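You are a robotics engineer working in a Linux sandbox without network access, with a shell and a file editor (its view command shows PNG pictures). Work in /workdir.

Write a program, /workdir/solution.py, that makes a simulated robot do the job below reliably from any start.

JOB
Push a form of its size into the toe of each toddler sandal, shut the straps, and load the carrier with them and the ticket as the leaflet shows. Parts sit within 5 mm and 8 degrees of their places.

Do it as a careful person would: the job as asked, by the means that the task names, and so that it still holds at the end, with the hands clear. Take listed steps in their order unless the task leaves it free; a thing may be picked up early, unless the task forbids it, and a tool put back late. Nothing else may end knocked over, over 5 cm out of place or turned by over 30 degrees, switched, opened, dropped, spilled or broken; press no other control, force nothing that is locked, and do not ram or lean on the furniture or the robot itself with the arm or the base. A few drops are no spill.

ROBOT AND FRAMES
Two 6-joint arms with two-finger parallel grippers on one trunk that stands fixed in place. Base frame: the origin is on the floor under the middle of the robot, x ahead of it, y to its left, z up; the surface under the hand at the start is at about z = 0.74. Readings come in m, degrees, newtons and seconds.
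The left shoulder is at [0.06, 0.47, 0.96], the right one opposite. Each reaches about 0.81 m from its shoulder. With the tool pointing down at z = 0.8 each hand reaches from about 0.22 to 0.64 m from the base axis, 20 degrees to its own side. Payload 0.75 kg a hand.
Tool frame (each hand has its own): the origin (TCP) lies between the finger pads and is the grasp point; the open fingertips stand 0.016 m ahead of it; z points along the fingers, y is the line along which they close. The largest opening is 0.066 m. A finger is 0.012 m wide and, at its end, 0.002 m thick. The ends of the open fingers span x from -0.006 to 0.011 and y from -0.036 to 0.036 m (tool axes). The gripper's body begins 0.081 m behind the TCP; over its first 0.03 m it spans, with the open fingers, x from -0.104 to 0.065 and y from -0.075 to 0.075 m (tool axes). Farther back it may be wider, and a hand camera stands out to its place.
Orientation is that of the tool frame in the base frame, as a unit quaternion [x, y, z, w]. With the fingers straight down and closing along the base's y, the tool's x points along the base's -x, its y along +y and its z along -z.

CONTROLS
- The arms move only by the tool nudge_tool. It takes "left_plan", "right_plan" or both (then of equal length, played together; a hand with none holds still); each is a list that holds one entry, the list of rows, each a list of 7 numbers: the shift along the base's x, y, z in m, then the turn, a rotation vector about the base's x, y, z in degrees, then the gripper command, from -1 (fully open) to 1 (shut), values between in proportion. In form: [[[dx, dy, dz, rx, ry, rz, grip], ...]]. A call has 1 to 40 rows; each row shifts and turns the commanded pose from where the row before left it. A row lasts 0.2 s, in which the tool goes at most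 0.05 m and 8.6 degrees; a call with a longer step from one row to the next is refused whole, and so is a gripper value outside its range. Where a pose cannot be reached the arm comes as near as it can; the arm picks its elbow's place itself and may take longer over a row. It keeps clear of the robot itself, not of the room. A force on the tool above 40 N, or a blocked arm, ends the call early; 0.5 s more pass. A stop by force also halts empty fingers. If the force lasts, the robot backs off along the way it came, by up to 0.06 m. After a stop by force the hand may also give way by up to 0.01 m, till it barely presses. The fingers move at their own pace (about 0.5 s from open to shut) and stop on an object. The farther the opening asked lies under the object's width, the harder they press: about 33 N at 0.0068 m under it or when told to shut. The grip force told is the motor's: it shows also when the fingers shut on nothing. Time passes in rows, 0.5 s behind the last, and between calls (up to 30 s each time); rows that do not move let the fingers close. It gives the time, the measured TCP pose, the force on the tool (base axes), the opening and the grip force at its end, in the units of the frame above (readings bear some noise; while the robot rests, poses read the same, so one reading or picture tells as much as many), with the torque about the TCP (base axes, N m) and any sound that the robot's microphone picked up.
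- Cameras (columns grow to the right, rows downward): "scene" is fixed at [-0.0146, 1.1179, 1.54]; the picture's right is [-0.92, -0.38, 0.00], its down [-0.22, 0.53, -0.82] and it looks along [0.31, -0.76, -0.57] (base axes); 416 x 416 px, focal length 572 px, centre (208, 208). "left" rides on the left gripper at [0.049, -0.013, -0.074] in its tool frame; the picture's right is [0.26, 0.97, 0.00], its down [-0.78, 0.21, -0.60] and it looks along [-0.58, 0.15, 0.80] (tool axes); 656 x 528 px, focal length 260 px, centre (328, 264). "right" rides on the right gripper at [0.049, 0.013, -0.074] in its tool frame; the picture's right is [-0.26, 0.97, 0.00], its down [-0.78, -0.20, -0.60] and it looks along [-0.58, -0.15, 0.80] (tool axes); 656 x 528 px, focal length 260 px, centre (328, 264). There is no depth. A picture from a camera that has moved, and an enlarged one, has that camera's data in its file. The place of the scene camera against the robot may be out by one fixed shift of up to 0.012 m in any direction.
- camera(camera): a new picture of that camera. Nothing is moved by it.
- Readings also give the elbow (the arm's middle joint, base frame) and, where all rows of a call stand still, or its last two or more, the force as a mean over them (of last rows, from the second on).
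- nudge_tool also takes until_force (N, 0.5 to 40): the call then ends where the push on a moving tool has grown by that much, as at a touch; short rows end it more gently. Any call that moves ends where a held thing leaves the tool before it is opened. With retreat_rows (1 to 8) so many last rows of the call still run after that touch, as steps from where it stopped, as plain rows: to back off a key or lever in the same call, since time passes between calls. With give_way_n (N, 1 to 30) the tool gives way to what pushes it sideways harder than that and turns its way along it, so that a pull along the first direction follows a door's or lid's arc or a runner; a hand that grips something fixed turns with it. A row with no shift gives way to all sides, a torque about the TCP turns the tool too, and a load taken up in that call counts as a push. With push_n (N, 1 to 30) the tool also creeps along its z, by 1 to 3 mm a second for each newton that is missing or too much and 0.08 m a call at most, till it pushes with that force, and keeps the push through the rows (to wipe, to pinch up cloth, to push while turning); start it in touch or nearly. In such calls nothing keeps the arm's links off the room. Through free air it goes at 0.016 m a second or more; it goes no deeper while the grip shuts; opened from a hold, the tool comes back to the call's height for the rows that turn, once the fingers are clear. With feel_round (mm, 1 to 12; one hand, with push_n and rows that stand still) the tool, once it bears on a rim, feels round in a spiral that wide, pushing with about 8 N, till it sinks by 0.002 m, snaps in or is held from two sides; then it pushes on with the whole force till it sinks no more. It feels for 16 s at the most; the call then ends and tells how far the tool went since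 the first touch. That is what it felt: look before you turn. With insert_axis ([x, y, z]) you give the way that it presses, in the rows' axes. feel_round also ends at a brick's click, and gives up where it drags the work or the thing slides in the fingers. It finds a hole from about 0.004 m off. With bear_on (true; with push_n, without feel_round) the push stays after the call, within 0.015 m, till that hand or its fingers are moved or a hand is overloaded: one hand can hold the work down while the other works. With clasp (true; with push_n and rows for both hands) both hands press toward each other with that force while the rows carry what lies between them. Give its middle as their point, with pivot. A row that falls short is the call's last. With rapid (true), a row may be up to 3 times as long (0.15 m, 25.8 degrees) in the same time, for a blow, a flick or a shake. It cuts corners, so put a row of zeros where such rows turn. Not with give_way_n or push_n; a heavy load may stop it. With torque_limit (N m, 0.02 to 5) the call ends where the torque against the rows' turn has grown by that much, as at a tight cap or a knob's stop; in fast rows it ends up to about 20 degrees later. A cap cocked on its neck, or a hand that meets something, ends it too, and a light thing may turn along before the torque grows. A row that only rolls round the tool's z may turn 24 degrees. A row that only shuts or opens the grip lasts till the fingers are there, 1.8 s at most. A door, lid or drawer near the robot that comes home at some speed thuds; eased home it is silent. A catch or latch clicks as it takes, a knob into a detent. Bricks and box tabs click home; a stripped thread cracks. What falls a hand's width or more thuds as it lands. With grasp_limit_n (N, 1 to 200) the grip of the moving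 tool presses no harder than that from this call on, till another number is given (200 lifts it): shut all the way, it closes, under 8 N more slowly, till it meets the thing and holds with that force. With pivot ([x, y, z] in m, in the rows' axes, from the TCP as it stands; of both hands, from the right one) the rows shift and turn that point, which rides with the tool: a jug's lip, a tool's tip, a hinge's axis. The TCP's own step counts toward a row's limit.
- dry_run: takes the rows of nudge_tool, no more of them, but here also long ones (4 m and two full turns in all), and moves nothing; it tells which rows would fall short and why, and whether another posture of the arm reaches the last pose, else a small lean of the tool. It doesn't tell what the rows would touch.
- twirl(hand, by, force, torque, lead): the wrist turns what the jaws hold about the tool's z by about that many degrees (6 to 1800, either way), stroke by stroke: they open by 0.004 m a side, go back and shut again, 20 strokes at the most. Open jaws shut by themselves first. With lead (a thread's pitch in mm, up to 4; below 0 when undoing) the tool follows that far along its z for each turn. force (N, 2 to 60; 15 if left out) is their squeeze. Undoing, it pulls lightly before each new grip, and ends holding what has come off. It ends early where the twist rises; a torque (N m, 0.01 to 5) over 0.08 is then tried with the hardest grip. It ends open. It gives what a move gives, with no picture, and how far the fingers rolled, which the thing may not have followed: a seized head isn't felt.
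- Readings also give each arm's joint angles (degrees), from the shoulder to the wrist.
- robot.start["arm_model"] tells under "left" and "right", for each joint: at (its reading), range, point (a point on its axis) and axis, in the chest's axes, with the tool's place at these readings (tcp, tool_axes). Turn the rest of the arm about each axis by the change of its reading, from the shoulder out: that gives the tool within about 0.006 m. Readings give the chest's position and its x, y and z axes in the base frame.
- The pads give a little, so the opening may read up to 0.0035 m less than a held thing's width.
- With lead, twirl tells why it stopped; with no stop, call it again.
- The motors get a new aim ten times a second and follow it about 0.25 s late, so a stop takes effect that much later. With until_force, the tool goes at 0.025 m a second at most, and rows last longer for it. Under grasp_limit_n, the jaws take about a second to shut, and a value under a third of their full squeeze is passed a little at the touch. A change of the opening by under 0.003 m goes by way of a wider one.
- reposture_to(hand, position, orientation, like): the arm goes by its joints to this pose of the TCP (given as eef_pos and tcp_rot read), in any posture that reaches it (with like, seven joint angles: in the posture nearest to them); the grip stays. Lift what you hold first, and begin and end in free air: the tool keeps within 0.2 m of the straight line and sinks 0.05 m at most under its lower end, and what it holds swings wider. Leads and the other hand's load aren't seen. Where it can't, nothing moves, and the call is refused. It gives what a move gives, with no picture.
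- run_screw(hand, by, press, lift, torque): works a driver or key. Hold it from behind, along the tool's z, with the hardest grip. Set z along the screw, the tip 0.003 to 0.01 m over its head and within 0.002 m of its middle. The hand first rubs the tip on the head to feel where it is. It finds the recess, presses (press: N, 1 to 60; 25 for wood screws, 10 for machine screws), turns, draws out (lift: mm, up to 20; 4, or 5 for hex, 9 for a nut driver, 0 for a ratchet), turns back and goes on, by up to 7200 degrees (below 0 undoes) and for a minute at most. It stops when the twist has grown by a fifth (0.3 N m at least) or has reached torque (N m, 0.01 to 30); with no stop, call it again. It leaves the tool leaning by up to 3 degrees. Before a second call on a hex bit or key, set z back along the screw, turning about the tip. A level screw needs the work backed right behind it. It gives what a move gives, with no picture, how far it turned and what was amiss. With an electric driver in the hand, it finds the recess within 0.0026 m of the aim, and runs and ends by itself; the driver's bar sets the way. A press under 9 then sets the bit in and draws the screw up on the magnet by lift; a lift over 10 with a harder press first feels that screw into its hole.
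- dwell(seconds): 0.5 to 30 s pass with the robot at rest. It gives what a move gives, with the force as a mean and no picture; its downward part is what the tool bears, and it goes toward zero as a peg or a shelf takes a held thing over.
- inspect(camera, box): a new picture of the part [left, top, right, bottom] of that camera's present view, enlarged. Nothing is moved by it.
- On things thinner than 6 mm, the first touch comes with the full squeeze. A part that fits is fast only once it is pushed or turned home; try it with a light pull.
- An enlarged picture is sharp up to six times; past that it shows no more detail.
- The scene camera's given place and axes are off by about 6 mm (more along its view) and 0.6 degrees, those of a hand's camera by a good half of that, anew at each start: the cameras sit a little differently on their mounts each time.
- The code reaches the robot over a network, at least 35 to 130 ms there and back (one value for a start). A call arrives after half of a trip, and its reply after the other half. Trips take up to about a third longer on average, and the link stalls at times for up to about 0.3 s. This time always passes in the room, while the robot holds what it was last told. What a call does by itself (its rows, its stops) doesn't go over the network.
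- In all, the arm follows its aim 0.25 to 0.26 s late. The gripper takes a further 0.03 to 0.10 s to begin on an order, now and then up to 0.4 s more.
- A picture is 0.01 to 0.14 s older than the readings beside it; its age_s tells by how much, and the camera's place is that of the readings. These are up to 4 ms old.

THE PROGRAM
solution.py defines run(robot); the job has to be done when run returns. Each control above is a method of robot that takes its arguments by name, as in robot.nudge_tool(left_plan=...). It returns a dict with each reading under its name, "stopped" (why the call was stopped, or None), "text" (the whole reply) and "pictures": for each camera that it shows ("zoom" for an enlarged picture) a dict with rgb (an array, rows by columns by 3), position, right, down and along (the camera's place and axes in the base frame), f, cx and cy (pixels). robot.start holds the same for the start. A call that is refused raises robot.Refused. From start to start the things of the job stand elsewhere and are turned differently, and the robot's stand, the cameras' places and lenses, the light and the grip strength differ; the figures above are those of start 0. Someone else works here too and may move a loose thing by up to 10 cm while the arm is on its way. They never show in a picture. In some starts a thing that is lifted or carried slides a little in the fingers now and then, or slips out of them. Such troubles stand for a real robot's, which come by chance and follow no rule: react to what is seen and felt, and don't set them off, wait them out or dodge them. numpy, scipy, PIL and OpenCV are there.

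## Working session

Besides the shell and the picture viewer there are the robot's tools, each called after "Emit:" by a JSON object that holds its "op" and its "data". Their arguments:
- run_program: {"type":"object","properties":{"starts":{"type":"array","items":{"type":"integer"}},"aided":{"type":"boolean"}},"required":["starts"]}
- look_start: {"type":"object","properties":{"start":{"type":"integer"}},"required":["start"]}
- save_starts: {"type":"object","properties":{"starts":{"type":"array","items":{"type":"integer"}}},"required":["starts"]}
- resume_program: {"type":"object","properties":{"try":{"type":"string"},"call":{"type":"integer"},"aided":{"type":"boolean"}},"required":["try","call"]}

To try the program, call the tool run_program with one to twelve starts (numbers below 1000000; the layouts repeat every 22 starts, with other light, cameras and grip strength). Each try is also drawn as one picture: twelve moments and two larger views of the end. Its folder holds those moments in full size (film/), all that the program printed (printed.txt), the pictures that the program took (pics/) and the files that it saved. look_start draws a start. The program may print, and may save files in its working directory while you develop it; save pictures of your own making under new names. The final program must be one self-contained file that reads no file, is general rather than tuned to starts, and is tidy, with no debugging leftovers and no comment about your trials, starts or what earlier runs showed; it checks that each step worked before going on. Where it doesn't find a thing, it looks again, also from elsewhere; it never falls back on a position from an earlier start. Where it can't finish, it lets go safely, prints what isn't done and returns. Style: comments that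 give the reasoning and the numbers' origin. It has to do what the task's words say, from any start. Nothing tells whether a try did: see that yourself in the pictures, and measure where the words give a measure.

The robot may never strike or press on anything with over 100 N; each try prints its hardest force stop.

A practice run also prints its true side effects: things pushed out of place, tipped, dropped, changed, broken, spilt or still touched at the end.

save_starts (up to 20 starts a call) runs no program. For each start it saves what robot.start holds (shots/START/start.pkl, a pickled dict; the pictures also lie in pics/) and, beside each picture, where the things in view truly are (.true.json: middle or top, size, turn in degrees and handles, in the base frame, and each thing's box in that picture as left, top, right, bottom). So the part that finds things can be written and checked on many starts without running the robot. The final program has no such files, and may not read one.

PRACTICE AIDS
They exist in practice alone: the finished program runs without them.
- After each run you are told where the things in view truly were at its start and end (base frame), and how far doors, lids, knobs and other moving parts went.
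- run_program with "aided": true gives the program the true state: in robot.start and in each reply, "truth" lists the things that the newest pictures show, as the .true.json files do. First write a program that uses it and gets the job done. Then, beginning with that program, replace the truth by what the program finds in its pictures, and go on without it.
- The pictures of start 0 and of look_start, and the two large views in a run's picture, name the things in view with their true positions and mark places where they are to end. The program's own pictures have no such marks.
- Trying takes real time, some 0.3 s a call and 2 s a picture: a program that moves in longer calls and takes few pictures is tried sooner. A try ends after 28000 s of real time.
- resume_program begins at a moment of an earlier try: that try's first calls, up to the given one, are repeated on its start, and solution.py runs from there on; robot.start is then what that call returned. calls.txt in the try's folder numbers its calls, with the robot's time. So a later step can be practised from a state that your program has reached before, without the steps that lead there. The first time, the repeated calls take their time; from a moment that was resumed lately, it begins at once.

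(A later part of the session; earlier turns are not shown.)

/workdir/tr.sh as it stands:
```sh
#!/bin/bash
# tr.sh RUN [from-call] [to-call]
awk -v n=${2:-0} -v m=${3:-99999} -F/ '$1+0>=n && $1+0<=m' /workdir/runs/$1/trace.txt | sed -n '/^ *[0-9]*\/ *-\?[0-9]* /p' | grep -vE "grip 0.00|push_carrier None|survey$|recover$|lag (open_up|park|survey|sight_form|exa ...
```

```bash
cd /workdir && ./tr.sh 055_start3 150 305 | grep -v track_carrier; echo ------; ./tr.sh 055_start1 85 205 | grep -v track_carrier
```

```text
 151/ 42 find [('ticket', False)] doubt [[ 671. -326. 785.]]
 158/ 44 ## put a form into the sandal 24 L
 158/ 44 insert_form sandal 24 L
 158/ 44 pick right form 24 (-6.0 0 19.8 y0 p20.0 r180.0)
 161/ 45 sight pick form 24 d (0.1 0.6 0 y-0.8.0) score 1.31 1.30
 166/ 45 grip 0.0506
 167/ 45 STOP stopped in row 4 (right hand): the held thing left the tool; the commanded pose is now the measured one
 169/ 45 FAIL Trying to put a form into the sandal 24 L: the right arm was stopped: stopped in row 4 (right hand): the held thing left the tool; the c
 189/ 52 ## put a form into the sandal 24 L
 189/ 52 insert_form sandal 24 L
 189/ 52 pick right form 24 (-6.0 0 19.8 y0 p20.0 r180.0)
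 194/ 53 sight pick form 24 d (0.2 0.7 0 y-0.6.0) score 1.39 1.30
 199/ 53 grip 0.0494
 200/ 53 grip 0.0494
 200/ 53 put_down right (413.4 -76.5 747.6 y3.5 p-21.7 r0.0)
 200/ 53 carry 32 [16 16 16 17 17 18 18 19] cpu 0.1
 203/ 53 lag put_down<fetch [-0.8 0.1 1.9] [0.1 0.1 0. ] op 0.0496
 205/ 53 pick right form 24 (-2.0 0 13.3 y180.0 p20.0 r180.0)
 210/ 54 sight pick form 24 d (-1.5 -0.5 0.6 y0.0.0) score 1.17 1.15
 214/ 54 grip 0.0506
 215/ 54 grip 0.0506
 215/ 54 carry 76 [ 27 37 38 41 42 38 38 38 38 38 38 42 28 57 114 114 112 110 110] cpu 0.6
 217/ 54 lag insert_form<attempt [-0.2 -1.9 -3.7] [-0. 0.3 -0.2] op 0.0506
 217/ 54 grip 0.0506
 218/ 55 fit sight_held<insert_form form 24 d (1.5 1.6 -1.3 y1.2 p0.4 r0.9) share 0.70 len 0.25
 226/ 55 lag move<insert_form [ 0. -0.7 -3.8] [-0.3 0.3 -0. ] op 0.0506
 229/ 55 lag insert_form<attempt [ 0. -1.1 -0.8] [ 0.1 0.2 -0.2] op 0.0506
 229/ 55 grip 0.0506
 231/ 55 ## push the form home in the sandal 24 L
 231/ 55 push_form sandal 24 L
 237/ 57 sight sight_form sandal 24 L d (-0.6 2.1 0 y0.9) score 1.29 1.29
 237/ 57 form (-9.3 -1.8 12.5 y0.6 p0.0 r0) score 0.60 0.04 -0.25 true (-9.1 -1.9 1.0) y1 tilt 0
 237/ 57 shove sandal 24 L form 24 0.0040
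 241/ 57 lag shove<push_form [3.7 0.7 3.2] [ 0.3 -0.7 -0.1] op 0.0043
 248/ 59 sight sight_form sandal 24 L d (1.4 0 0 y-0.1) score 1.32 1.32
 248/ 59 form (40.0 -1.1 12.5 y1.0 p0.0 r0) score 0.09 0.22 0.68 true (39.2 0.8 1.0) y2 tilt 0
 248/ 59 ## shut the strap of the sandal 24 L
 248/ 59 shut_strap sandal 24 L
 252/ 59 lag shut_strap<attempt [0.4 1.1 0.7] [-0.3 0.1 -0.1] op 0.0002
 253/ 59 SOUND heard: click
 253/ 59 lag shut_strap<attempt [ 0.2 -0.7 -0.4] [-0. -0.2 -0. ] op 0.0002
 260/ 61 sight examine sandal 24 L d (-0.2 -0.4 1.0 y-0.6 p-0.9 r-0.2) score 1.22 1.22
 260/ 61 strap 0 [0]
 260/ 61 off (1.7 0.2 1.0 y0.7 p-0.9 r-0.2)
 260/ 61 fit is_seated<is_seated carrier d (-1.5 -0.5 2.3 y-0.2 p-0.1 r-0.2) share 0.84 len 1.42
 260/ 61 ## seat the sandal 24 R
 260/ 61 seat sandal 24 R
 260/ 61 pick left sandal 24 R (-40.0 -32.4 42.0 y165.0 p-40.0 r180.0)
 265/ 62 sight pick sandal 24 R d (1.3 -1.2 0 y-0.1 p0.0 r0) score 1.42 1.42
 270/ 62 put_down left (541.5 -29.4 747.0 y-176.4)
 270/ 62 carry 38 [26 38 38 38 38 38 38 38 38 38] cpu 0.1
 272/ 63 fit sight_held<put_down sandal 24 R d (-1.1 0.2 -0.8 y-0.4 p1.8 r-0.3) share 0.64 len 0.29
 278/ 63 lag move<put_down [-0.7 0.9 -5.6] [ 0.5 0.2 -0.2] op 0.005
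 280/ 63 lag put_down<seat [ 0.5 -2. 2.4] [-0.4 -0.3 -0.1] op 0.005
 288/ 65 sight examine sandal 24 R d (-0.2 1.6 1.9 y-0.4 p0.1 r-0.5) score 1.47 1.47
 288/ 65 strap 74 [93.2]
 288/ 65 off (0.4 1.2 1.9 y-0.3 p0.1 r-0.5)
 288/ 65 fit is_seated<is_seated carrier d (0.1 0 0.2 y0.0 p0.2 r0) share 0.72 len 1.31
 288/ 65 ## put a form into the sandal 24 R
 288/ 65 insert_form sandal 24 R
 288/ 65 push_carrier [ 12. -50. 0.]
 294/ 65 lag push_carrier<insert_form [ 0.8 -4.7 -1.3] [-0.2 0.3 -0.1] op 0.0659
 295/ 65 lag push_carrier<insert_form [ 2.3 -3.5 -1.9] [-0.1 0. -0.2] op 0.0659
 299/ 66 FAIL Trying to put a form into the sandal 24 R: no hand can bring the form 24 to its place.
------
 85/ 21 put_down left (567.5 181.1 747.0 y2.7)
 85/ 21 carry 27 [29 29 29 28 28 27 27] cpu 0.2
 87/ 22 fit sight_held<put_down sandal 24 L d (0.5 0.1 2.4 y0 p-0.5 r-0.2) share 0.67 len 0.39
 89/ 22 lag put_down<seat [ 0.8 -0.6 3.3] [-0.4 -0.2 0.1] op 0.0037
 97/ 24 sight examine sandal 24 L d (0.9 -0.9 2.1 y-0.2 p-0.4 r0.6) score 1.46 1.46
 97/ 24 strap 96 [96.6]
 97/ 24 off (0.2 -0.6 2.1 y-0.4 p-0.4 r0.6)
 97/ 24 fit is_seated<is_seated carrier d (-0.3 0 0.2 y-0.1 p-0.1 r0) share 0.90 len 1.58
 97/ 24 ## put a form into the sandal 24 L
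 97/ 24 insert_form sandal 24 L
 97/ 24 pick right form 24 (-3.5 0 19.9 y180.0 p25.0 r180.0)
 103/ 25 sight pick form 24 d (8.6 -19.6 0 y-15.0) score -0.49 -0.05
 103/ 25 FAIL Trying to put a form into the sandal 24 L: the form 24 is not where it was.
 122/ 32 ## put a form into the sandal 24 L
 122/ 32 insert_form sandal 24 L
 122/ 32 pick left form 24 (-2.0 0 19.8 y180.0 p20.0 r180.0)
 125/ 33 sight pick form 24 d (0.7 -0.1 0 y-0.1) score 1.35 1.36
 129/ 33 grip 0.0474
 130/ 33 grip 0.0474
 130/ 33 put_down left (463.4 118.1 747.6 y2.7 p-21.7 r0.0)
 130/ 33 carry 19 [15 15 17 18 19] cpu 0.2
 133/ 33 lag put_down<fetch [-0.3 -0.8 2.2] [-0.2 -0. -0.2] op 0.0469
 135/ 33 pick left form 24 (-2.0 0 13.3 y180.0 p20.0 r180.0)
 139/ 34 sight pick form 24 d (0 -3.3 0 y-0.3 p0 r-0.1) score 1.27 1.27
 143/ 34 grip 0.0512
 144/ 34 grip 0.0512
 144/ 34 carry 52 [ 26 26 29 31 28 86 115 113 111 110 110 110 110] cpu 0.4
 146/ 34 grip 0.0512
 147/ 35 fit sight_held<insert_form form 24 d (2.1 -2.2 2.0 y-0.2 p-1.1 r-1.1) share 0.85 len 0.27
 150/ 35 lag insert_form<attempt [-0.3 0.5 0.1] [ 0.1 -0. 0.1] op 0.0512
 150/ 35 grip 0.0512
 152/ 35 ## push the form home in the sandal 24 L
 152/ 35 push_form sandal 24 L
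 158/ 37 sight sight_form sandal 24 L d (0.6 -0.4 0 y-0.1.0) score 1.44 1.44
 158/ 37 form (-9.5 -3.0 12.5 y4.5 p0.0 r0) score 1.00 0.14 -0.03 true (-10.1 -2.9 1.0) y5 tilt 0
 158/ 37 shove sandal 24 L form 24 0.0040
 163/ 37 lag shove<push_form [-1.2 -2. 0. ] [-0.1 0.2 0. ] op 0.0036
 170/ 39 sight sight_form sandal 24 L d (2.3 -0.1 0 y-0.6) score 1.47 1.47
 170/ 39 form (40.8 -2.3 12.5 y3.8 p0.0 r0) score 0.22 0.24 0.95 true (39.9 -2.6 1.0) y3 tilt 0
 170/ 39 ## shut the strap of the sandal 24 L
 170/ 39 shut_strap sandal 24 L
 174/ 39 lag shut_strap<attempt [0.8 1. 1.8] [-0. -0.1 -0. ] op 0.0001
 175/ 39 lag shut_strap<attempt [1. 1. 1.1] [ 0.1 -0.1 0.1] op 0.0001
 176/ 39 SOUND heard: click
 176/ 39 lag shut_strap<attempt [-0.3 -0.3 0.4] [0.1 0.1 0.1] op 0.0001
 183/ 41 sight examine sandal 24 L d (-1.8 0.5 1.7 y0.5 p-0.5 r-0.1) score 1.55 1.55
 183/ 41 strap 0 [0]
 183/ 41 off (0.9 -0.8 1.7 y-0.1 p-0.5 r-0.1)
 183/ 41 fit is_seated<is_seated carrier d (-0.3 0.1 0.2 y-0.1 p-0.2 r-0.1) share 0.90 len 1.49
 183/ 41 ## seat the sandal 24 R
 183/ 41 seat sandal 24 R
 183/ 41 pick left sandal 24 R (-46.3 30.7 45.1 y-165.0 p20.0 r-180.0)
 185/ 42 sight pick sandal 24 R d (-1.0 -0.4 0 y0.2.0) score 1.28 1.28
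 190/ 42 put_down left (574.5 69.2 747.0 y2.6)
 190/ 42 carry 58 [17 15 15 15 15 29 86 86 86 86 86 86 86 86 41] cpu 0.6
 193/ 43 fit sight_held<put_down sandal 24 R d (0.8 1.1 1.7 y0.1 p-0.6 r0.4) share 0.72 len 0.38
 195/ 43 lag put_down<seat [ 0.9 -0.5 4.2] [-0.2 -0.6 0. ] op 0.0038
 203/ 45 sight examine sandal 24 R d (1.1 -1.0 2.0 y-0.3 p-0.6 r-0.3) score 1.50 1.50
 203/ 45 strap 94 [93.7]
 203/ 45 off (2.1 -1.3 2.0 y-0.2 p-0.6 r-0.3)
 203/ 45 fit is_seated<is_seated carrier d (-0.1 0.2 0.3 y0 p-0.1 r-0.1) share 0.88 len 1.49
 203/ 45 ## put a form into the sandal 24 R
 203/ 45 insert_form sandal 24 R
 203/ 45 FAIL Trying to put a form into the sandal 24 R: no hand can bring the form 24 to its place.
```

```bash
cd /workdir && ls -ld --time-style=full-iso runs/055_* | cut -c30-; for d in runs/055_*; do stat -c '%y %n' $d/trace.txt $d/film.png; done; grep -h "   strap " runs/0[345]*/trace.txt | awk '{gsub(/[\[\]]/,""); n=NF; print $(n-1), $n}' | awk '{ if ($2>1) print $1"/"$2}' | tr '\n' ' '; echo; ./tr.sh 055_start10 85 240 | grep -v track_carrier
```

```text
 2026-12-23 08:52:50.132170110 +0000 runs/055_start1
 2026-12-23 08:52:24.396169169 +0000 runs/055_start10
 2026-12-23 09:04:48.504196366 +0000 runs/055_start20
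 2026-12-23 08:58:03.248181554 +0000 runs/055_start3
 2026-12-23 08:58:09.948181799 +0000 runs/055_start45
 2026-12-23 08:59:04.244183783 +0000 runs/055_start7
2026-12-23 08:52:31.554039609 +0000 runs/055_start1/trace.txt
1970-01-01 00:00:00.000000000 +0000 runs/055_start1/film.png
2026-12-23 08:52:00.436423034 +0000 runs/055_start10/trace.txt
1970-01-01 00:00:00.000000000 +0000 runs/055_start10/film.png
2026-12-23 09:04:06.915946662 +0000 runs/055_start20/trace.txt
1970-01-01 00:00:00.000000000 +0000 runs/055_start20/film.png
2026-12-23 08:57:33.786103394 +0000 runs/055_start3/trace.txt
1970-01-01 00:00:00.000000000 +0000 runs/055_start3/film.png
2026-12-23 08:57:34.790990045 +0000 runs/055_start45/trace.txt
1970-01-01 00:00:00.000000000 +0000 runs/055_start45/film.png
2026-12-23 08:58:27.578255888 +0000 runs/055_start7/trace.txt
1970-01-01 00:00:00.000000000 +0000 runs/055_start7/film.png
96/96.8 100/98.0 96/96.3 100/95.6 98/96.5 98/93.2 98/97.5 94/94.7 96/95.2 100/95.4 70/96.4 46/50.9 98/96.8 92/93.8 102/95.9 94/93.6 96/96.3 100/96.1 96/95.9 100/94.7 94/93.2 strap/96 strap/96 strap/100 strap/104 strap/64 strap/98 strap/96 strap/98 strap/88 strap/96 strap/100 strap/96 strap/86 strap/98 strap/2 strap/94 strap/98 strap/90 strap/98 strap/98 strap/98 strap/88 96/96.9 96/96.5 96/96.3 96/96.5 92/95.6 90/96.5 98/96.5 98/95.5 96/96.8 98/95.6 98/96.3 98/96.9 96/95.4 102/96.7 96/95.1 98/96.3 100/95.9 96/96.1 98/96.4 100/95.7 96/97.0 86/93.3 96/96.0 104/96.9 96/95.8 96/96.4 100/95.9 96/95.9 98/93.9 96/96.5 94/94.3 96/95.4 100/96.2 96/96.7 102/96.4 98/95.8 92/95.4 90/95.9 94/96.2 92/96.4 112/88.0 98/96.1 90/90.8 98/96.4 96/96.2 96/96.6 92/93.0 100/98.2 100/95.8 96/95.4 96/96.7 92/93.8 98/95.9 96/94.1 100/95.9 92/92.4 96/95.3 94/95.2 90/95.6 88/95.6 94/96.9 96/98.2 96/95.2 90/96.2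 98/96.4 96/96.4 96/93.3 96/95.9 94/96.1 98/96.7 96/91.1 92/96.0 94/94.3 98/96.7 96/93.3 96/96.1 78/89.9 80/90.5 80/90.6 80/90.7 96/96.6 94/93.7 94/96.0 92/95.6 88/95.8 94/95.8 96/95.4 94/96.1 74/93.2 98/96.5 94/93.7 98/95.9 96/93.6 100/96.7 92/94.1 96/95.7 86/94.6 
 87/ 23 put_down left (499.9 284.8 747.0 y-0.2)
 87/ 23 carry 36 [29 29 28 28 28 28 27 27 27] cpu 0.2
 89/ 24 fit sight_held<put_down sandal 24 L d (1.3 -0.4 3.2 y0.6 p-1.4 r-0.5) share 0.56 len 0.39
 91/ 24 lag put_down<seat [ 1.2 -0.1 3.4] [-0.3 -0.4 0.1] op 0.0036
 99/ 26 sight examine sandal 24 L d (1.1 -1.0 2.5 y-0.3 p0.4 r1.0) score 1.36 1.36
 99/ 26 strap 94 [96.0]
 99/ 26 off (-0.2 -1.1 2.5 y0.0 p0.4 r1.0)
 99/ 26 fit is_seated<is_seated carrier d (-0.1 0 0.3 y0.0 p0.1 r0.1) share 0.84 len 1.13
 99/ 26 ## put a form into the sandal 24 L
 99/ 26 insert_form sandal 24 L
 99/ 26 pick left form 24 (-3.5 0 19.9 y180.0 p25.0 r180.0)
 101/ 27 sight pick form 24 d (0.3 0.6 0 y0.2.0) score 1.18 1.18
 105/ 27 grip 0.0496
 106/ 27 grip 0.0496
 106/ 27 put_down left (392.1 57.6 747.6 y-0.5 p-21.7 r0)
 106/ 27 carry 28 [16 16 16 17 18 18 19] cpu 0.1
 107/ 27 STOP stopped in row 19 (left hand): the held thing left the tool; the commanded pose is now the measured one
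 107/ 27 FAIL Trying to put a form into the sandal 24 L: the left arm was stopped: stopped in row 19 (left hand): the held thing left the tool; the co
 108/ 27 grip 0.0204
 130/ 34 find [('ticket', False)] doubt [[ 647. -230. 785.]]
 137/ 36 ## put a form into the sandal 24 L
 137/ 36 insert_form sandal 24 L
 137/ 36 pick left form 24 (-0.4 0 13.0 y180.0 p15.0 r180.0)
 141/ 37 sight pick form 24 d (-0.2 -0.3 0 y0.6 p-0.1 r0.1) score 1.39 1.39
 148/ 37 FAIL Trying to put a form into the sandal 24 L: something is in the way of the left hand.
 169/ 44 find [('ticket', False)] doubt [[ 647. -230. 785.]]
 176/ 46 ## put a form into the sandal 24 L
 176/ 46 insert_form sandal 24 L
 176/ 46 pick left form 24 (-0.4 0 13.0 y180.0 p15.0 r180.0)
 180/ 47 sight pick form 24 d (-0.1 0.2 0 y0.8 p-0.2 r0.1) score 1.40 1.40
 187/ 47 FAIL Trying to put a form into the sandal 24 L: something is in the way of the left hand.
 208/ 54 find [('form 24', True), ('form 24', True), ('form 21', True), ('form 21', True)] doubt [[224. 191. 767.]]
 213/ 56 find [('ticket', False)] doubt [[ 647. -230. 785.]]
 220/ 58 ## put a form into the sandal 24 L
 220/ 58 insert_form sandal 24 L
 220/ 58 pick left form 24 (-0.4 0 13.0 y180.0 p15.0 r180.0)
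 224/ 59 sight pick form 24 d (0.3 -0.8 -0.2 y0.0.0) score 1.37 1.37
 231/ 59 FAIL Trying to put a form into the sandal 24 L: something is in the way of the left hand.
```

```bash
cd /workdir && cat src/p8_cell.py; ./tr.sh 055_start20 575 690 | grep -v track_carrier
```

```text
# ---------------------------------------------------------------- looking and getting about

# Heading, lean and side tilt (degrees, for the left hand) of the calibration views: spread so that every joint differs.
CALIBRATION_VIEWS = [(0, 10, -20), (-90, 10, 10), (170, -30, 0), (90, -10, -25), (-30, -15, 0)]
# Places (x, y, lean) for the left hand. The fingers hide much of the lower half of the picture, so it
# takes three lookouts to see one half of the table; the other three are for a second look.
LOOKOUTS = [(0.42, 0.09, 14), (0.32, 0.24, 2), (0.42, 0.38, 14)]
OTHER_LOOKOUTS = [(0.47, 0.22, 25), (0.36, 0.5, 8), (0.28, 0.06, 0)]
SIDE_BY_SIDE = [(0.53, -0.37, -0.77), (0.53, 0.37, -0.77)]      # lines of sight: 35 degrees to each side, 50 down
PARKED = (0.28, 0.46, 0)
FOUND = 0.85        # a score of identify(); things score above 1, and patches of like colour mostly under 0.75


def high_pose(arm, x, y, lean):
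    return frame((x, y * arm.side, TABLE + 0.35), pointing(0, lean * DEG))


class Cell(Planner):
    """The two arms with their cameras, and what they have seen."""

    def __init__(self, robot):
        super().__init__([Arm(robot, "left"), Arm(robot, "right")])
        self.robot, self.active = robot, None
        self.held, self.hold = None, None       # what the active hand holds, and the tool's pose in that thing's frame

    def look(self, arm, target=None, radius=None):
        """A picture of the hand's whole view, or of `radius` round the target."""
        if target is None:
            return View(arm, self.robot.camera(camera=arm.name)["pictures"][arm.name], True)
        wide = self.robot.start["pictures"][arm.name]
        size = np.array(wide["rgb"].shape[1::-1])
        local = apply(inv(arm.camera_pose(arm.joints)), target)
        half = size / 2 * np.clip(1.15 * radius / local[2] * wide["f"] / (size[1] / 2), 1 / 6, 1)
        centre = np.clip(local[:2] / local[2] * wide["f"] + (wide["cx"], wide["cy"]), half, size - half)
        corners = [int(value) for value in np.r_[centre - half, centre + half]]
        return View(arm, self.robot.inspect(camera=arm.name, box=corners)["pictures"]["zoom"], False)

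    def travel(self, arm, goal):
        """Bring the hand to the goal. One arm works at a time; the other waits at its own side."""
        if self.active not in (None, arm):
            self.park()
        self.active = arm
        if self.held:
            path = self.carrying_route(arm, self.held, self.hold, goal)
        else:
            path = self.route(arm, hand(arm.opening), arm.goal, goal, self.obstacles(), CLEAR_HEIGHT, 0.02)
        if not path:
            raise Failed(f"there is no free way for the {arm.name} arm")
        arm.follow(path)

    def park(self):
        if self.active:
            self.travel(self.active, high_pose(self.active, *PARKED))
            self.active = None

    def open_up(self, arm):
        """Lift the empty hand clear of everything and open it fully, which frees the camera's view."""
        if arm is self.active and hand(FULL_OPENING).lowest(arm.goal) < TABLE + CLEAR_HEIGHT:
            arm.move(*self.overhead(arm, hand(FULL_OPENING), arm.goal, CLEAR_HEIGHT))
        if arm.grip > -1:
            arm.set_opening(FULL_OPENING, grasp_limit_n=200)

    def look_round(self, arm, target, directions, radius=None):
        """Pictures of the target, taken as nearly along the directions as the arm can."""
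        self.open_up(arm)
        poses, sights = (np.concatenate(found) for found in zip(*(self.viewpoints(arm, target, far) for far in (0.24, 0.29, 0.36))))
        if not len(poses):
            raise Failed(f"the {arm.name} hand finds no place to look from")
        costs, views = 4 * np.linalg.norm(poses[:, :3, 3] - target, axis=1), []
        for direction in directions:
            way = np.abs(arm.solve(poses) - arm.wanted).max(axis=1)
            best = np.argmin(costs + np.arccos(np.clip(sights @ unit(direction), -1, 1)) + 0.15 * way)
            self.travel(arm, poses[best])
            views.append(self.look(arm, *((target, radius) if radius else ())))
            costs += np.maximum(30 * DEG - np.arccos(np.clip(sights @ sights[best], -1, 1)), 0) * 2       # the next from elsewhere
        return views

    def in_front(self, thing):
        """The parts of the things that may hide this one."""
        return [part for other in self.things if other not in (thing, self.carrier) and gap(other.pose, thing.pose)[0] < thing.radius + 0.15
                for part in other.placed]

    # -- calibration

    def first_sighting(self, arm):
        for place in [LOOKOUTS[0], (0.42, 0.02, 22), (0.36, 0.02, 5), (0.45, 0.2, 20)]:
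            arm.swing(high_pose(arm, *place))
            view = self.look(arm)
            carrier = rough_carrier_pose(view)
            if carrier is None:
                continue
            if self.carrier.pose is not None and abs(wrap(yaw_of(carrier) - yaw_of(self.carrier.pose))) > np.pi / 2:
                carrier = carrier @ HALF_TURN
            fit = fit_plate(view, carrier, (25, 12, 6, 3, 2))
            if fit:
                return view, carrier, fit
        raise Failed("the carrier is not to be seen")

    def calibrate(self):
        """The hands lie degrees off their readings. The carrier's outline, seen from all round, tells by how much."""
        sightings, places, views = [], [], []
        for arm in self.arms:
            arm.errors[:] = 0
            arm.set_opening(FULL_OPENING)
            arm.swing(high_pose(arm, *PARKED))
        for arm in self.arms:
            view, carrier, fit = self.first_sighting(arm)
            places = places or [carrier]
            sightings.append((arm, view.joints, 0, *fit))
            misfit, used = adjust(self.arms, sightings, places), 0
            for heading, lean, side in CALIBRATION_VIEWS:
                self.carrier.pose = places[0]
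                self.leaflet_foot = self.carrier.beads[:, 0].max() + 0.015
                wish = frame(R=pointing(heading * arm.side * DEG, lean * DEG, side * arm.side * DEG))
                options = [(gap(T, wish)[1] + 2 * aside, T) for aside in (0, 0.06, 0.12) for T in self.viewpoints(
                    arm, places[0][:3, 3] + (0, aside * arm.side, 0), 0.3, (heading + np.arange(-40, 41, 20)) * arm.side)[0]]
                if not options:
                    continue
                arm.swing(min(options, key=lambda option: option[0])[1])
                close = self.look(arm)
                fit = fit_plate(close, places[0], (30, 15, 8, 4, 2))
                if fit:
                    views.append(close)
                    sightings.append((arm, close.joints, 0, *fit))
                    misfit, used = adjust(self.arms, sightings, places), used + 1
            arm.swing(high_pose(arm, *PARKED))
            if used < 4 or misfit.max() > 4:
                raise Failed("the views of the carrier do not agree")
        # The plate's outline is the same either way round; the white ticket holder tells which it is.
        rim = self.carrier.at(np.eye(4)).holder_beads[:, :3]
        for view in views:
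            view.pose = view.arm.camera_pose(view.joints)
        self.carrier.pose = max(places[0], places[0] @ HALF_TURN,
                                key=lambda T: is_table(self.carrier.at(T).colours_in(views, rim)).mean())

    # -- finding things

    def track_carrier(self, views, reaches=(8, 4, 2)):
        """Follow the carrier, and its load with it, to where the views show it."""
        carrier, fits = self.carrier, []
        views = sorted(views, key=lambda view: -shown(view, carrier))[:3]
        for slack in 0, 0.03, 0.12:
            with self.supposing():
                if slack:
                    guesses = [carrier.at(carrier.pose @ frame(R=rot(2, turn * slack))) for turn in np.linspace(-6, 6, 21)]
                    self.move_carrier(search(views, guesses, slack)[0][1].pose)
                for rounds in (14, 8, 4), reaches:       # the load, which hides part of the plate, moves along in between
                    pose, share, length = fit_outline(views, carrier, rounds, hiding=self.in_front(carrier))
                    self.move_carrier(pose)
            fits.append((share * (length > 0.25), pose))
            if fits[-1][0] > 0.75:      # its long sides alone, which fit anywhere along it, give up to 0.6
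                break
        share, pose = max(fits, key=lambda fit: fit[0])
        if share < 0.45:
            raise Failed("the carrier is not where it was")
        self.move_carrier(pose)

    def candidates(self, kinds, place, views):
        """What may stand at the place, by the three best views of it: (score, thing), the best first."""
        guess = kinds[0].at(flat(*place, 0, self.support(place) + kinds[0].rest))
        views = sorted((view for view in views if shown(view, guess) > 0.5),
                       key=lambda view: gap(view.pose, guess.pose)[0] - shown(view, guess))[:3]
        options = identify(views, kinds, guess.pose) if views else []
        for _, thing in list(options):
            if isinstance(thing, Form) and tilt_of(thing.pose) < DEG and gap(self.laid(thing).pose, thing.pose)[0] > MM:
                options.append(refine(views, self.laid(refine(views, self.laid(thing))[1])))
        return sorted(options, key=lambda option: -option[0])

    def find(self, wanted, views):
        """Give each of the wanted things, which are alike in colour, its place; None where there is none for it.

        Returns the places that deserve a closer look.
        """
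        kinds, places, spots = list({thing.name: thing for thing in wanted}.values()), [], []
        loaded = [apply(thing.pose, thing.parts[0]) for thing in self.load if isinstance(thing, Sandal)]
        for view in views:
            for place in blobs(view, kinds[0]):
                if all(np.linalg.norm(place - other) > 0.03 for other in places) and not any(within(sole, place, 0) for sole in loaded):
                    places.append(place)
        found = [self.candidates(kinds, place, views) for place in places]
        for options in sorted(filter(None, found), key=lambda options: -options[0][0]):
            if all(gap(options[0][1].pose, other[0][1].pose)[0] > 0.04 for other in spots):
                spots.append(options)
        best = [[max((option for option in options if option[1].name == thing.name), key=lambda option: option[0], default=(0, thing))
                 for options in spots] for thing in wanted]
        # The spare forms lie beyond the leaflet's foot.
        scores = np.array([[score and score - 5 * max(seen.pose[0, 3] - self.leaflet_foot - 0.08 * (seen.name == "ticket"), 0)
                            for score, seen in row] for row in best])
        for thing in wanted:
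            thing.pose = None
        for row, column in zip(*linear_sum_assignment(scores, maximize=True)):
            if scores[row, column] > FOUND:
                wanted[row].pose = best[row][column][1].pose
        lacking = any(thing.pose is None for thing in wanted)
        return [apply(seen.pose, seen.middle) for (score, seen), *_ in spots if seen.pose[0, 3] < self.leaflet_foot + 0.1
                and (lacking and 0.4 < score < FOUND + 0.15 or score > FOUND and tilt_of(seen.pose) > 40 * DEG)][:3]

    def nearest_arm(self, point):
        return min(self.arms, key=lambda arm: np.linalg.norm(arm.shoulder - point) - 0.12 * (arm is self.active))

    def check_carrier(self, arm):
        self.track_carrier(self.look_round(arm, self.carrier.pose[:3, 3], [(0.3, 0, -1)]))

    def survey(self):
        """Look over the whole table and find all that is not on the carrier yet."""
        groups = [[thing for thing in group if thing not in self.load]
                  for group in (self.sandals[:2], self.sandals[2:], self.forms, [self.ticket])]
        views = []
        for lookouts in LOOKOUTS, OTHER_LOOKOUTS:
            for arm in sorted(self.arms, key=lambda arm: arm is not self.active):
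                self.open_up(arm)
                for place in lookouts:
                    self.travel(arm, high_pose(arm, *place))
                    views.append(self.look(arm))
            if lookouts is LOOKOUTS:
                self.track_carrier(views, (14, 8))
                self.check_carrier(self.nearest_arm(self.carrier.pose[:3, 3]))
            for group in filter(None, groups):
                if doubtful := self.find(group, views):
                    for place in doubtful:
                        with contextlib.suppress(Failed):
                            views += self.look_round(self.nearest_arm(place), place, SIDE_BY_SIDE, group[0].radius + 0.05)
                    self.find(group, views)
            groups = [group for group in groups if any(thing.pose is None for thing in group)]
            if not groups:
                break
        if self.ticket.pose is not None and self.support(self.ticket.pose[:3, 3]) == TABLE:
            self.stand.pose = raised(self.ticket.pose, -Ticket.rest)
        if self.floor is None:
            self.floor = np.vstack([thing.beads for thing in self.things if thing not in (self.stand, self.ticket)])
 580/110 sight load_ticket ticket stand d (-2.0 -1.3 0 y-0.2) score 1.21 1.21
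 580/110 sight load_ticket ticket d (-0.1 0 -0.4 y0 p0.4 r0) score 1.58 1.58
 580/110 push_carrier [ 0. 130. 0.]
 585/110 lag push_carrier<load_ticket [ 1.7 3.2 -0.4] [ 0.2 -0. 0.6] op 0.0657
 586/110 lag push_carrier<load_ticket [ 2.3 3.2 -0.4] [ 0.2 -0.1 0.5] op 0.0661
 591/111 pick right ticket (0 0 62.0 y5.0 p40.0 r180.0)
 596/112 sight pick ticket d (0.2 0.3 0 y-0.4) score 1.61 1.61
 601/112 grip 0.0532
 602/112 grip 0.0532
 603/113 fit sight_held<load_ticket ticket d (0 -0.4 0.8 y0.4 p-0.5 r-0.2) share 1.00 len 0.25
 603/113 slot_in right ticket holder
 603/113 carry 62 [30 38 38 38 38 14 72 86 86 86 86 86 86 86 86 57] cpu 0.3
 606/113 grip 0.0532
 607/114 fit sight_held<slot_in ticket d (0.5 0 0.5 y0.1 p-0.5 r0.0) share 0.94 len 0.25
 607/114 fit slot_in<load_ticket ticket holder d (0.7 -0.1 0 y0.0) share 0.87 len 0.21
 609/114 lag slot_in<load_ticket [0.2 1.4 1.9] [ 0.4 -0. -0. ] op 0.0532
 609/114 grip 0.0532
 610/115 fit sight_held<slot_in ticket d (0.3 0.2 -0.3 y0.5 p-0.3 r0.2) share 0.97 len 0.14
 611/115 lag slot_in<load_ticket [0.4 0.8 2.7] [ 0.2 -0.1 0.1] op 0.0532
 619/117 sight examine_ticket ticket d (-1.5 -0.8 8.9 y0 p0.2 r-0.1) score 1.10 1.08
 619/117 FAIL Trying to put the ticket into its holder: the ticket does not stand in its holder.
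 637/124 ## put the ticket into its holder
 637/124 load_ticket
 643/126 sight examine_ticket ticket d (-1.3 -0.3 8.9 y0 p0.0 r-0.1) score 1.12 1.11
 643/126 FAIL Trying to put the ticket into its holder: the ticket does not stand in its holder.
 661/133 ## put the ticket into its holder
 661/133 load_ticket
 667/135 sight examine_ticket ticket d (-2.2 -0.4 7.8 y0 p1.6 r0) score 1.09 1.10
 667/135 FAIL Trying to put the ticket into its holder: the ticket does not stand in its holder.
 685/142 Traceback (most recent call last):
```

```bash
cd /workdir/dev && cat sh.py off.py && python3 sh.py 055_start20 2 0.9 116 117 115 114
```

```text
from vw import *
import glob
def lastrun(): return sorted(glob.glob('/workdir/runs/[0-9]*'))[-1].split('/')[-1]
def load(run):
    D=pickle.load(open(f'/workdir/runs/{run}/log.pkl','rb'))
    for l in D['log']:
        if l['pic']['rgb'].ndim<3: l['pic']['rgb']=cv2.imdecode(l['pic']['rgb'],1)
    return D
def draw(l,g=1,i=''):
    im=(255*(l['pic']['rgb'][...,::-1]/255)**g).astype(np.uint8)
    for P in l.get('ov',[]): cv2.polylines(im,[(cv2.convexHull(projl(l,P).astype(np.float32)).clip(-3000,3000)*16-8).astype(np.int32)],True,(0,255,0),1,cv2.LINE_AA,4)
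    cv2.putText(im,'%s %s %s'%(i,l['arm'][0],l['tag']),(5,22),0,.7,(0,255,255),2); return im
if __name__=='__main__':
    run=lastrun() if sys.argv[1]=='-' else sys.argv[1]
    L=load(run)['log']; A=sys.argv[4:]
    def ok(i,l):
        for a in A:
            if a[0].isdigit():
                lo,_,hi=a.partition('-')
                if int(lo)<=i<=int(hi or lo): return True
            elif l['tag'].startswith(a): return True
        return not A
    S=[draw(l,.8,i) for i,l in enumerate(L) if ok(i,l)]
    mont(S,'/workdir/tmp/m.png',int(sys.argv[2]),float(sys.argv[3])); print(run,len(S),'of',len(L))
from sh import *
from pl1 import world,mkarm,layout
def views_of(run,idx=None):
    D=pickle.load(open(f'/workdir/runs/{run}/log.pkl','rb')); st=int(run.split('start')[1]); A={n:mkarm(n,st) for n in('left','right')}; V={}
    for i,l in enumerate(D['log']):
        if idx is not None and i not in idx: continue
        l['pic']['rgb']=cv2.imdecode(l['pic']['rgb'],1)
        a=A[l['arm']]; a.mount=l['mount']; a.shoulder=l['shoulder']; a.errors=l['errors']; a.whites=[l['white']]; a.reply={l['arm']+'_opening':l['opening']}
        v=View(a,l['pic'],False); v.log=l; V[i]=v
    return D,V
def thing_of(name,parts0):
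    for t in [Sandal(24,1),Sandal(24,-1),Sandal(21,1),Sandal(21,-1),Form(24),Form(21),Ticket(),Stand(),Carrier()]:
        if t.parts[0].shape==parts0.shape and np.allclose(t.parts[0],parts0,atol=1e-5): return t
def named(n): return [t for t in [Sandal(24,1),Sandal(24,-1),Sandal(21,1),Sandal(21,-1),Form(24),Form(21),Ticket(),Stand(),Carrier()] if t.name==n][0]
def fit_thing(v,k=-1):
    F=v.log['fits']; name,p0,r=F[k][:3]
    if not name.startswith('is_'): return named(name).at(p0)
    start=sum({'is_pink':5,'is_yellow':5,'is_plate':2}.get(f[0],1) for f in F[:k])
    return thing_of(name,apply(inv(r[0]),v.log['ov'][start])).at(p0)
def edges_img(v,th,pose,reach=3,hiding=(),size=520,crop=True):
    R=[]; pixel=np.linalg.norm(v.pose[:3,3]-pose[:3,3])/v.focal
    for parts,colours in th.outlines:
        pts,px,nm=outline(v,[apply(pose,p) for p in parts],max(2*MM/pixel,2)); seen=lookup(v.fingers|covered(v,hiding,grow=int(v.focal/100)),px)==0; px,nm=px[seen],nm[seen]
        if len(px): R.append((px,nm,*find_edges(v,px,nm,max(reach*MM/pixel,1.5),*colours)))
    allp=np.vstack([r[0] for r in R]) if R else np.array([[0,0],v.size]); lo,hi=allp.min(0)-15,allp.max(0)+15; k=size/(hi-lo).max(); M=np.array([[k,0,-k*lo[0]+k/2-.5],[0,k,-k*lo[1]+k/2-.5]])
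    im=cv2.warpAffine((255*(v.log['pic']['rgb'][...,::-1]/255)**.8).astype(np.uint8),M,(size,size),flags=cv2.INTER_CUBIC)
    for r in R:
      for p,n,o,f in zip(*r):
        q=((p-lo)*k).astype(int).tolist(); cv2.circle(im,q,2 if f else 1,(0,200,0) if f and abs(o)*pixel<2.5*np.hypot(.4*MM,.4*pixel) else (0,0,255) if f else (255,128,0),-1)
        if f: cv2.line(im,q,((p+o*n-lo)*k).astype(int).tolist(),(0,255,255),1)
    return im
def true_of(v,word): return [t for t in v.log['truth'] or [] if word in t['name']]
if __name__=='__main__':
    run=lastrun() if sys.argv[1]=='-' else sys.argv[1]; idx=[int(a.split(':')[0]) for a in sys.argv[2:]]; D,V=views_of(run,idx); S=[]
    for a,i in zip(sys.argv[2:],idx):
        v=V[i]; k=int(a.split(':')[1]) if ':' in a else -1; f=v.log['fits'][k]; th=fit_thing(v,k); r=f[2]
        if os.environ.get('REFIT'): r=fit_outline([v],th,(9,6,4,2),*((th.play,v.tool) if v.log['tag'].startswith('sight_held') else (ON_TABLE,None)),f[3])
        S.append(edges_img(v,th,r[0],hiding=f[3])); print(i,th.name,ps(f[1]),ps(r[0]),'%.2f %.2f'%r[1:])
    mont(S,'/workdir/tmp/m.png',3,1)
055_start20 4 of 143
```

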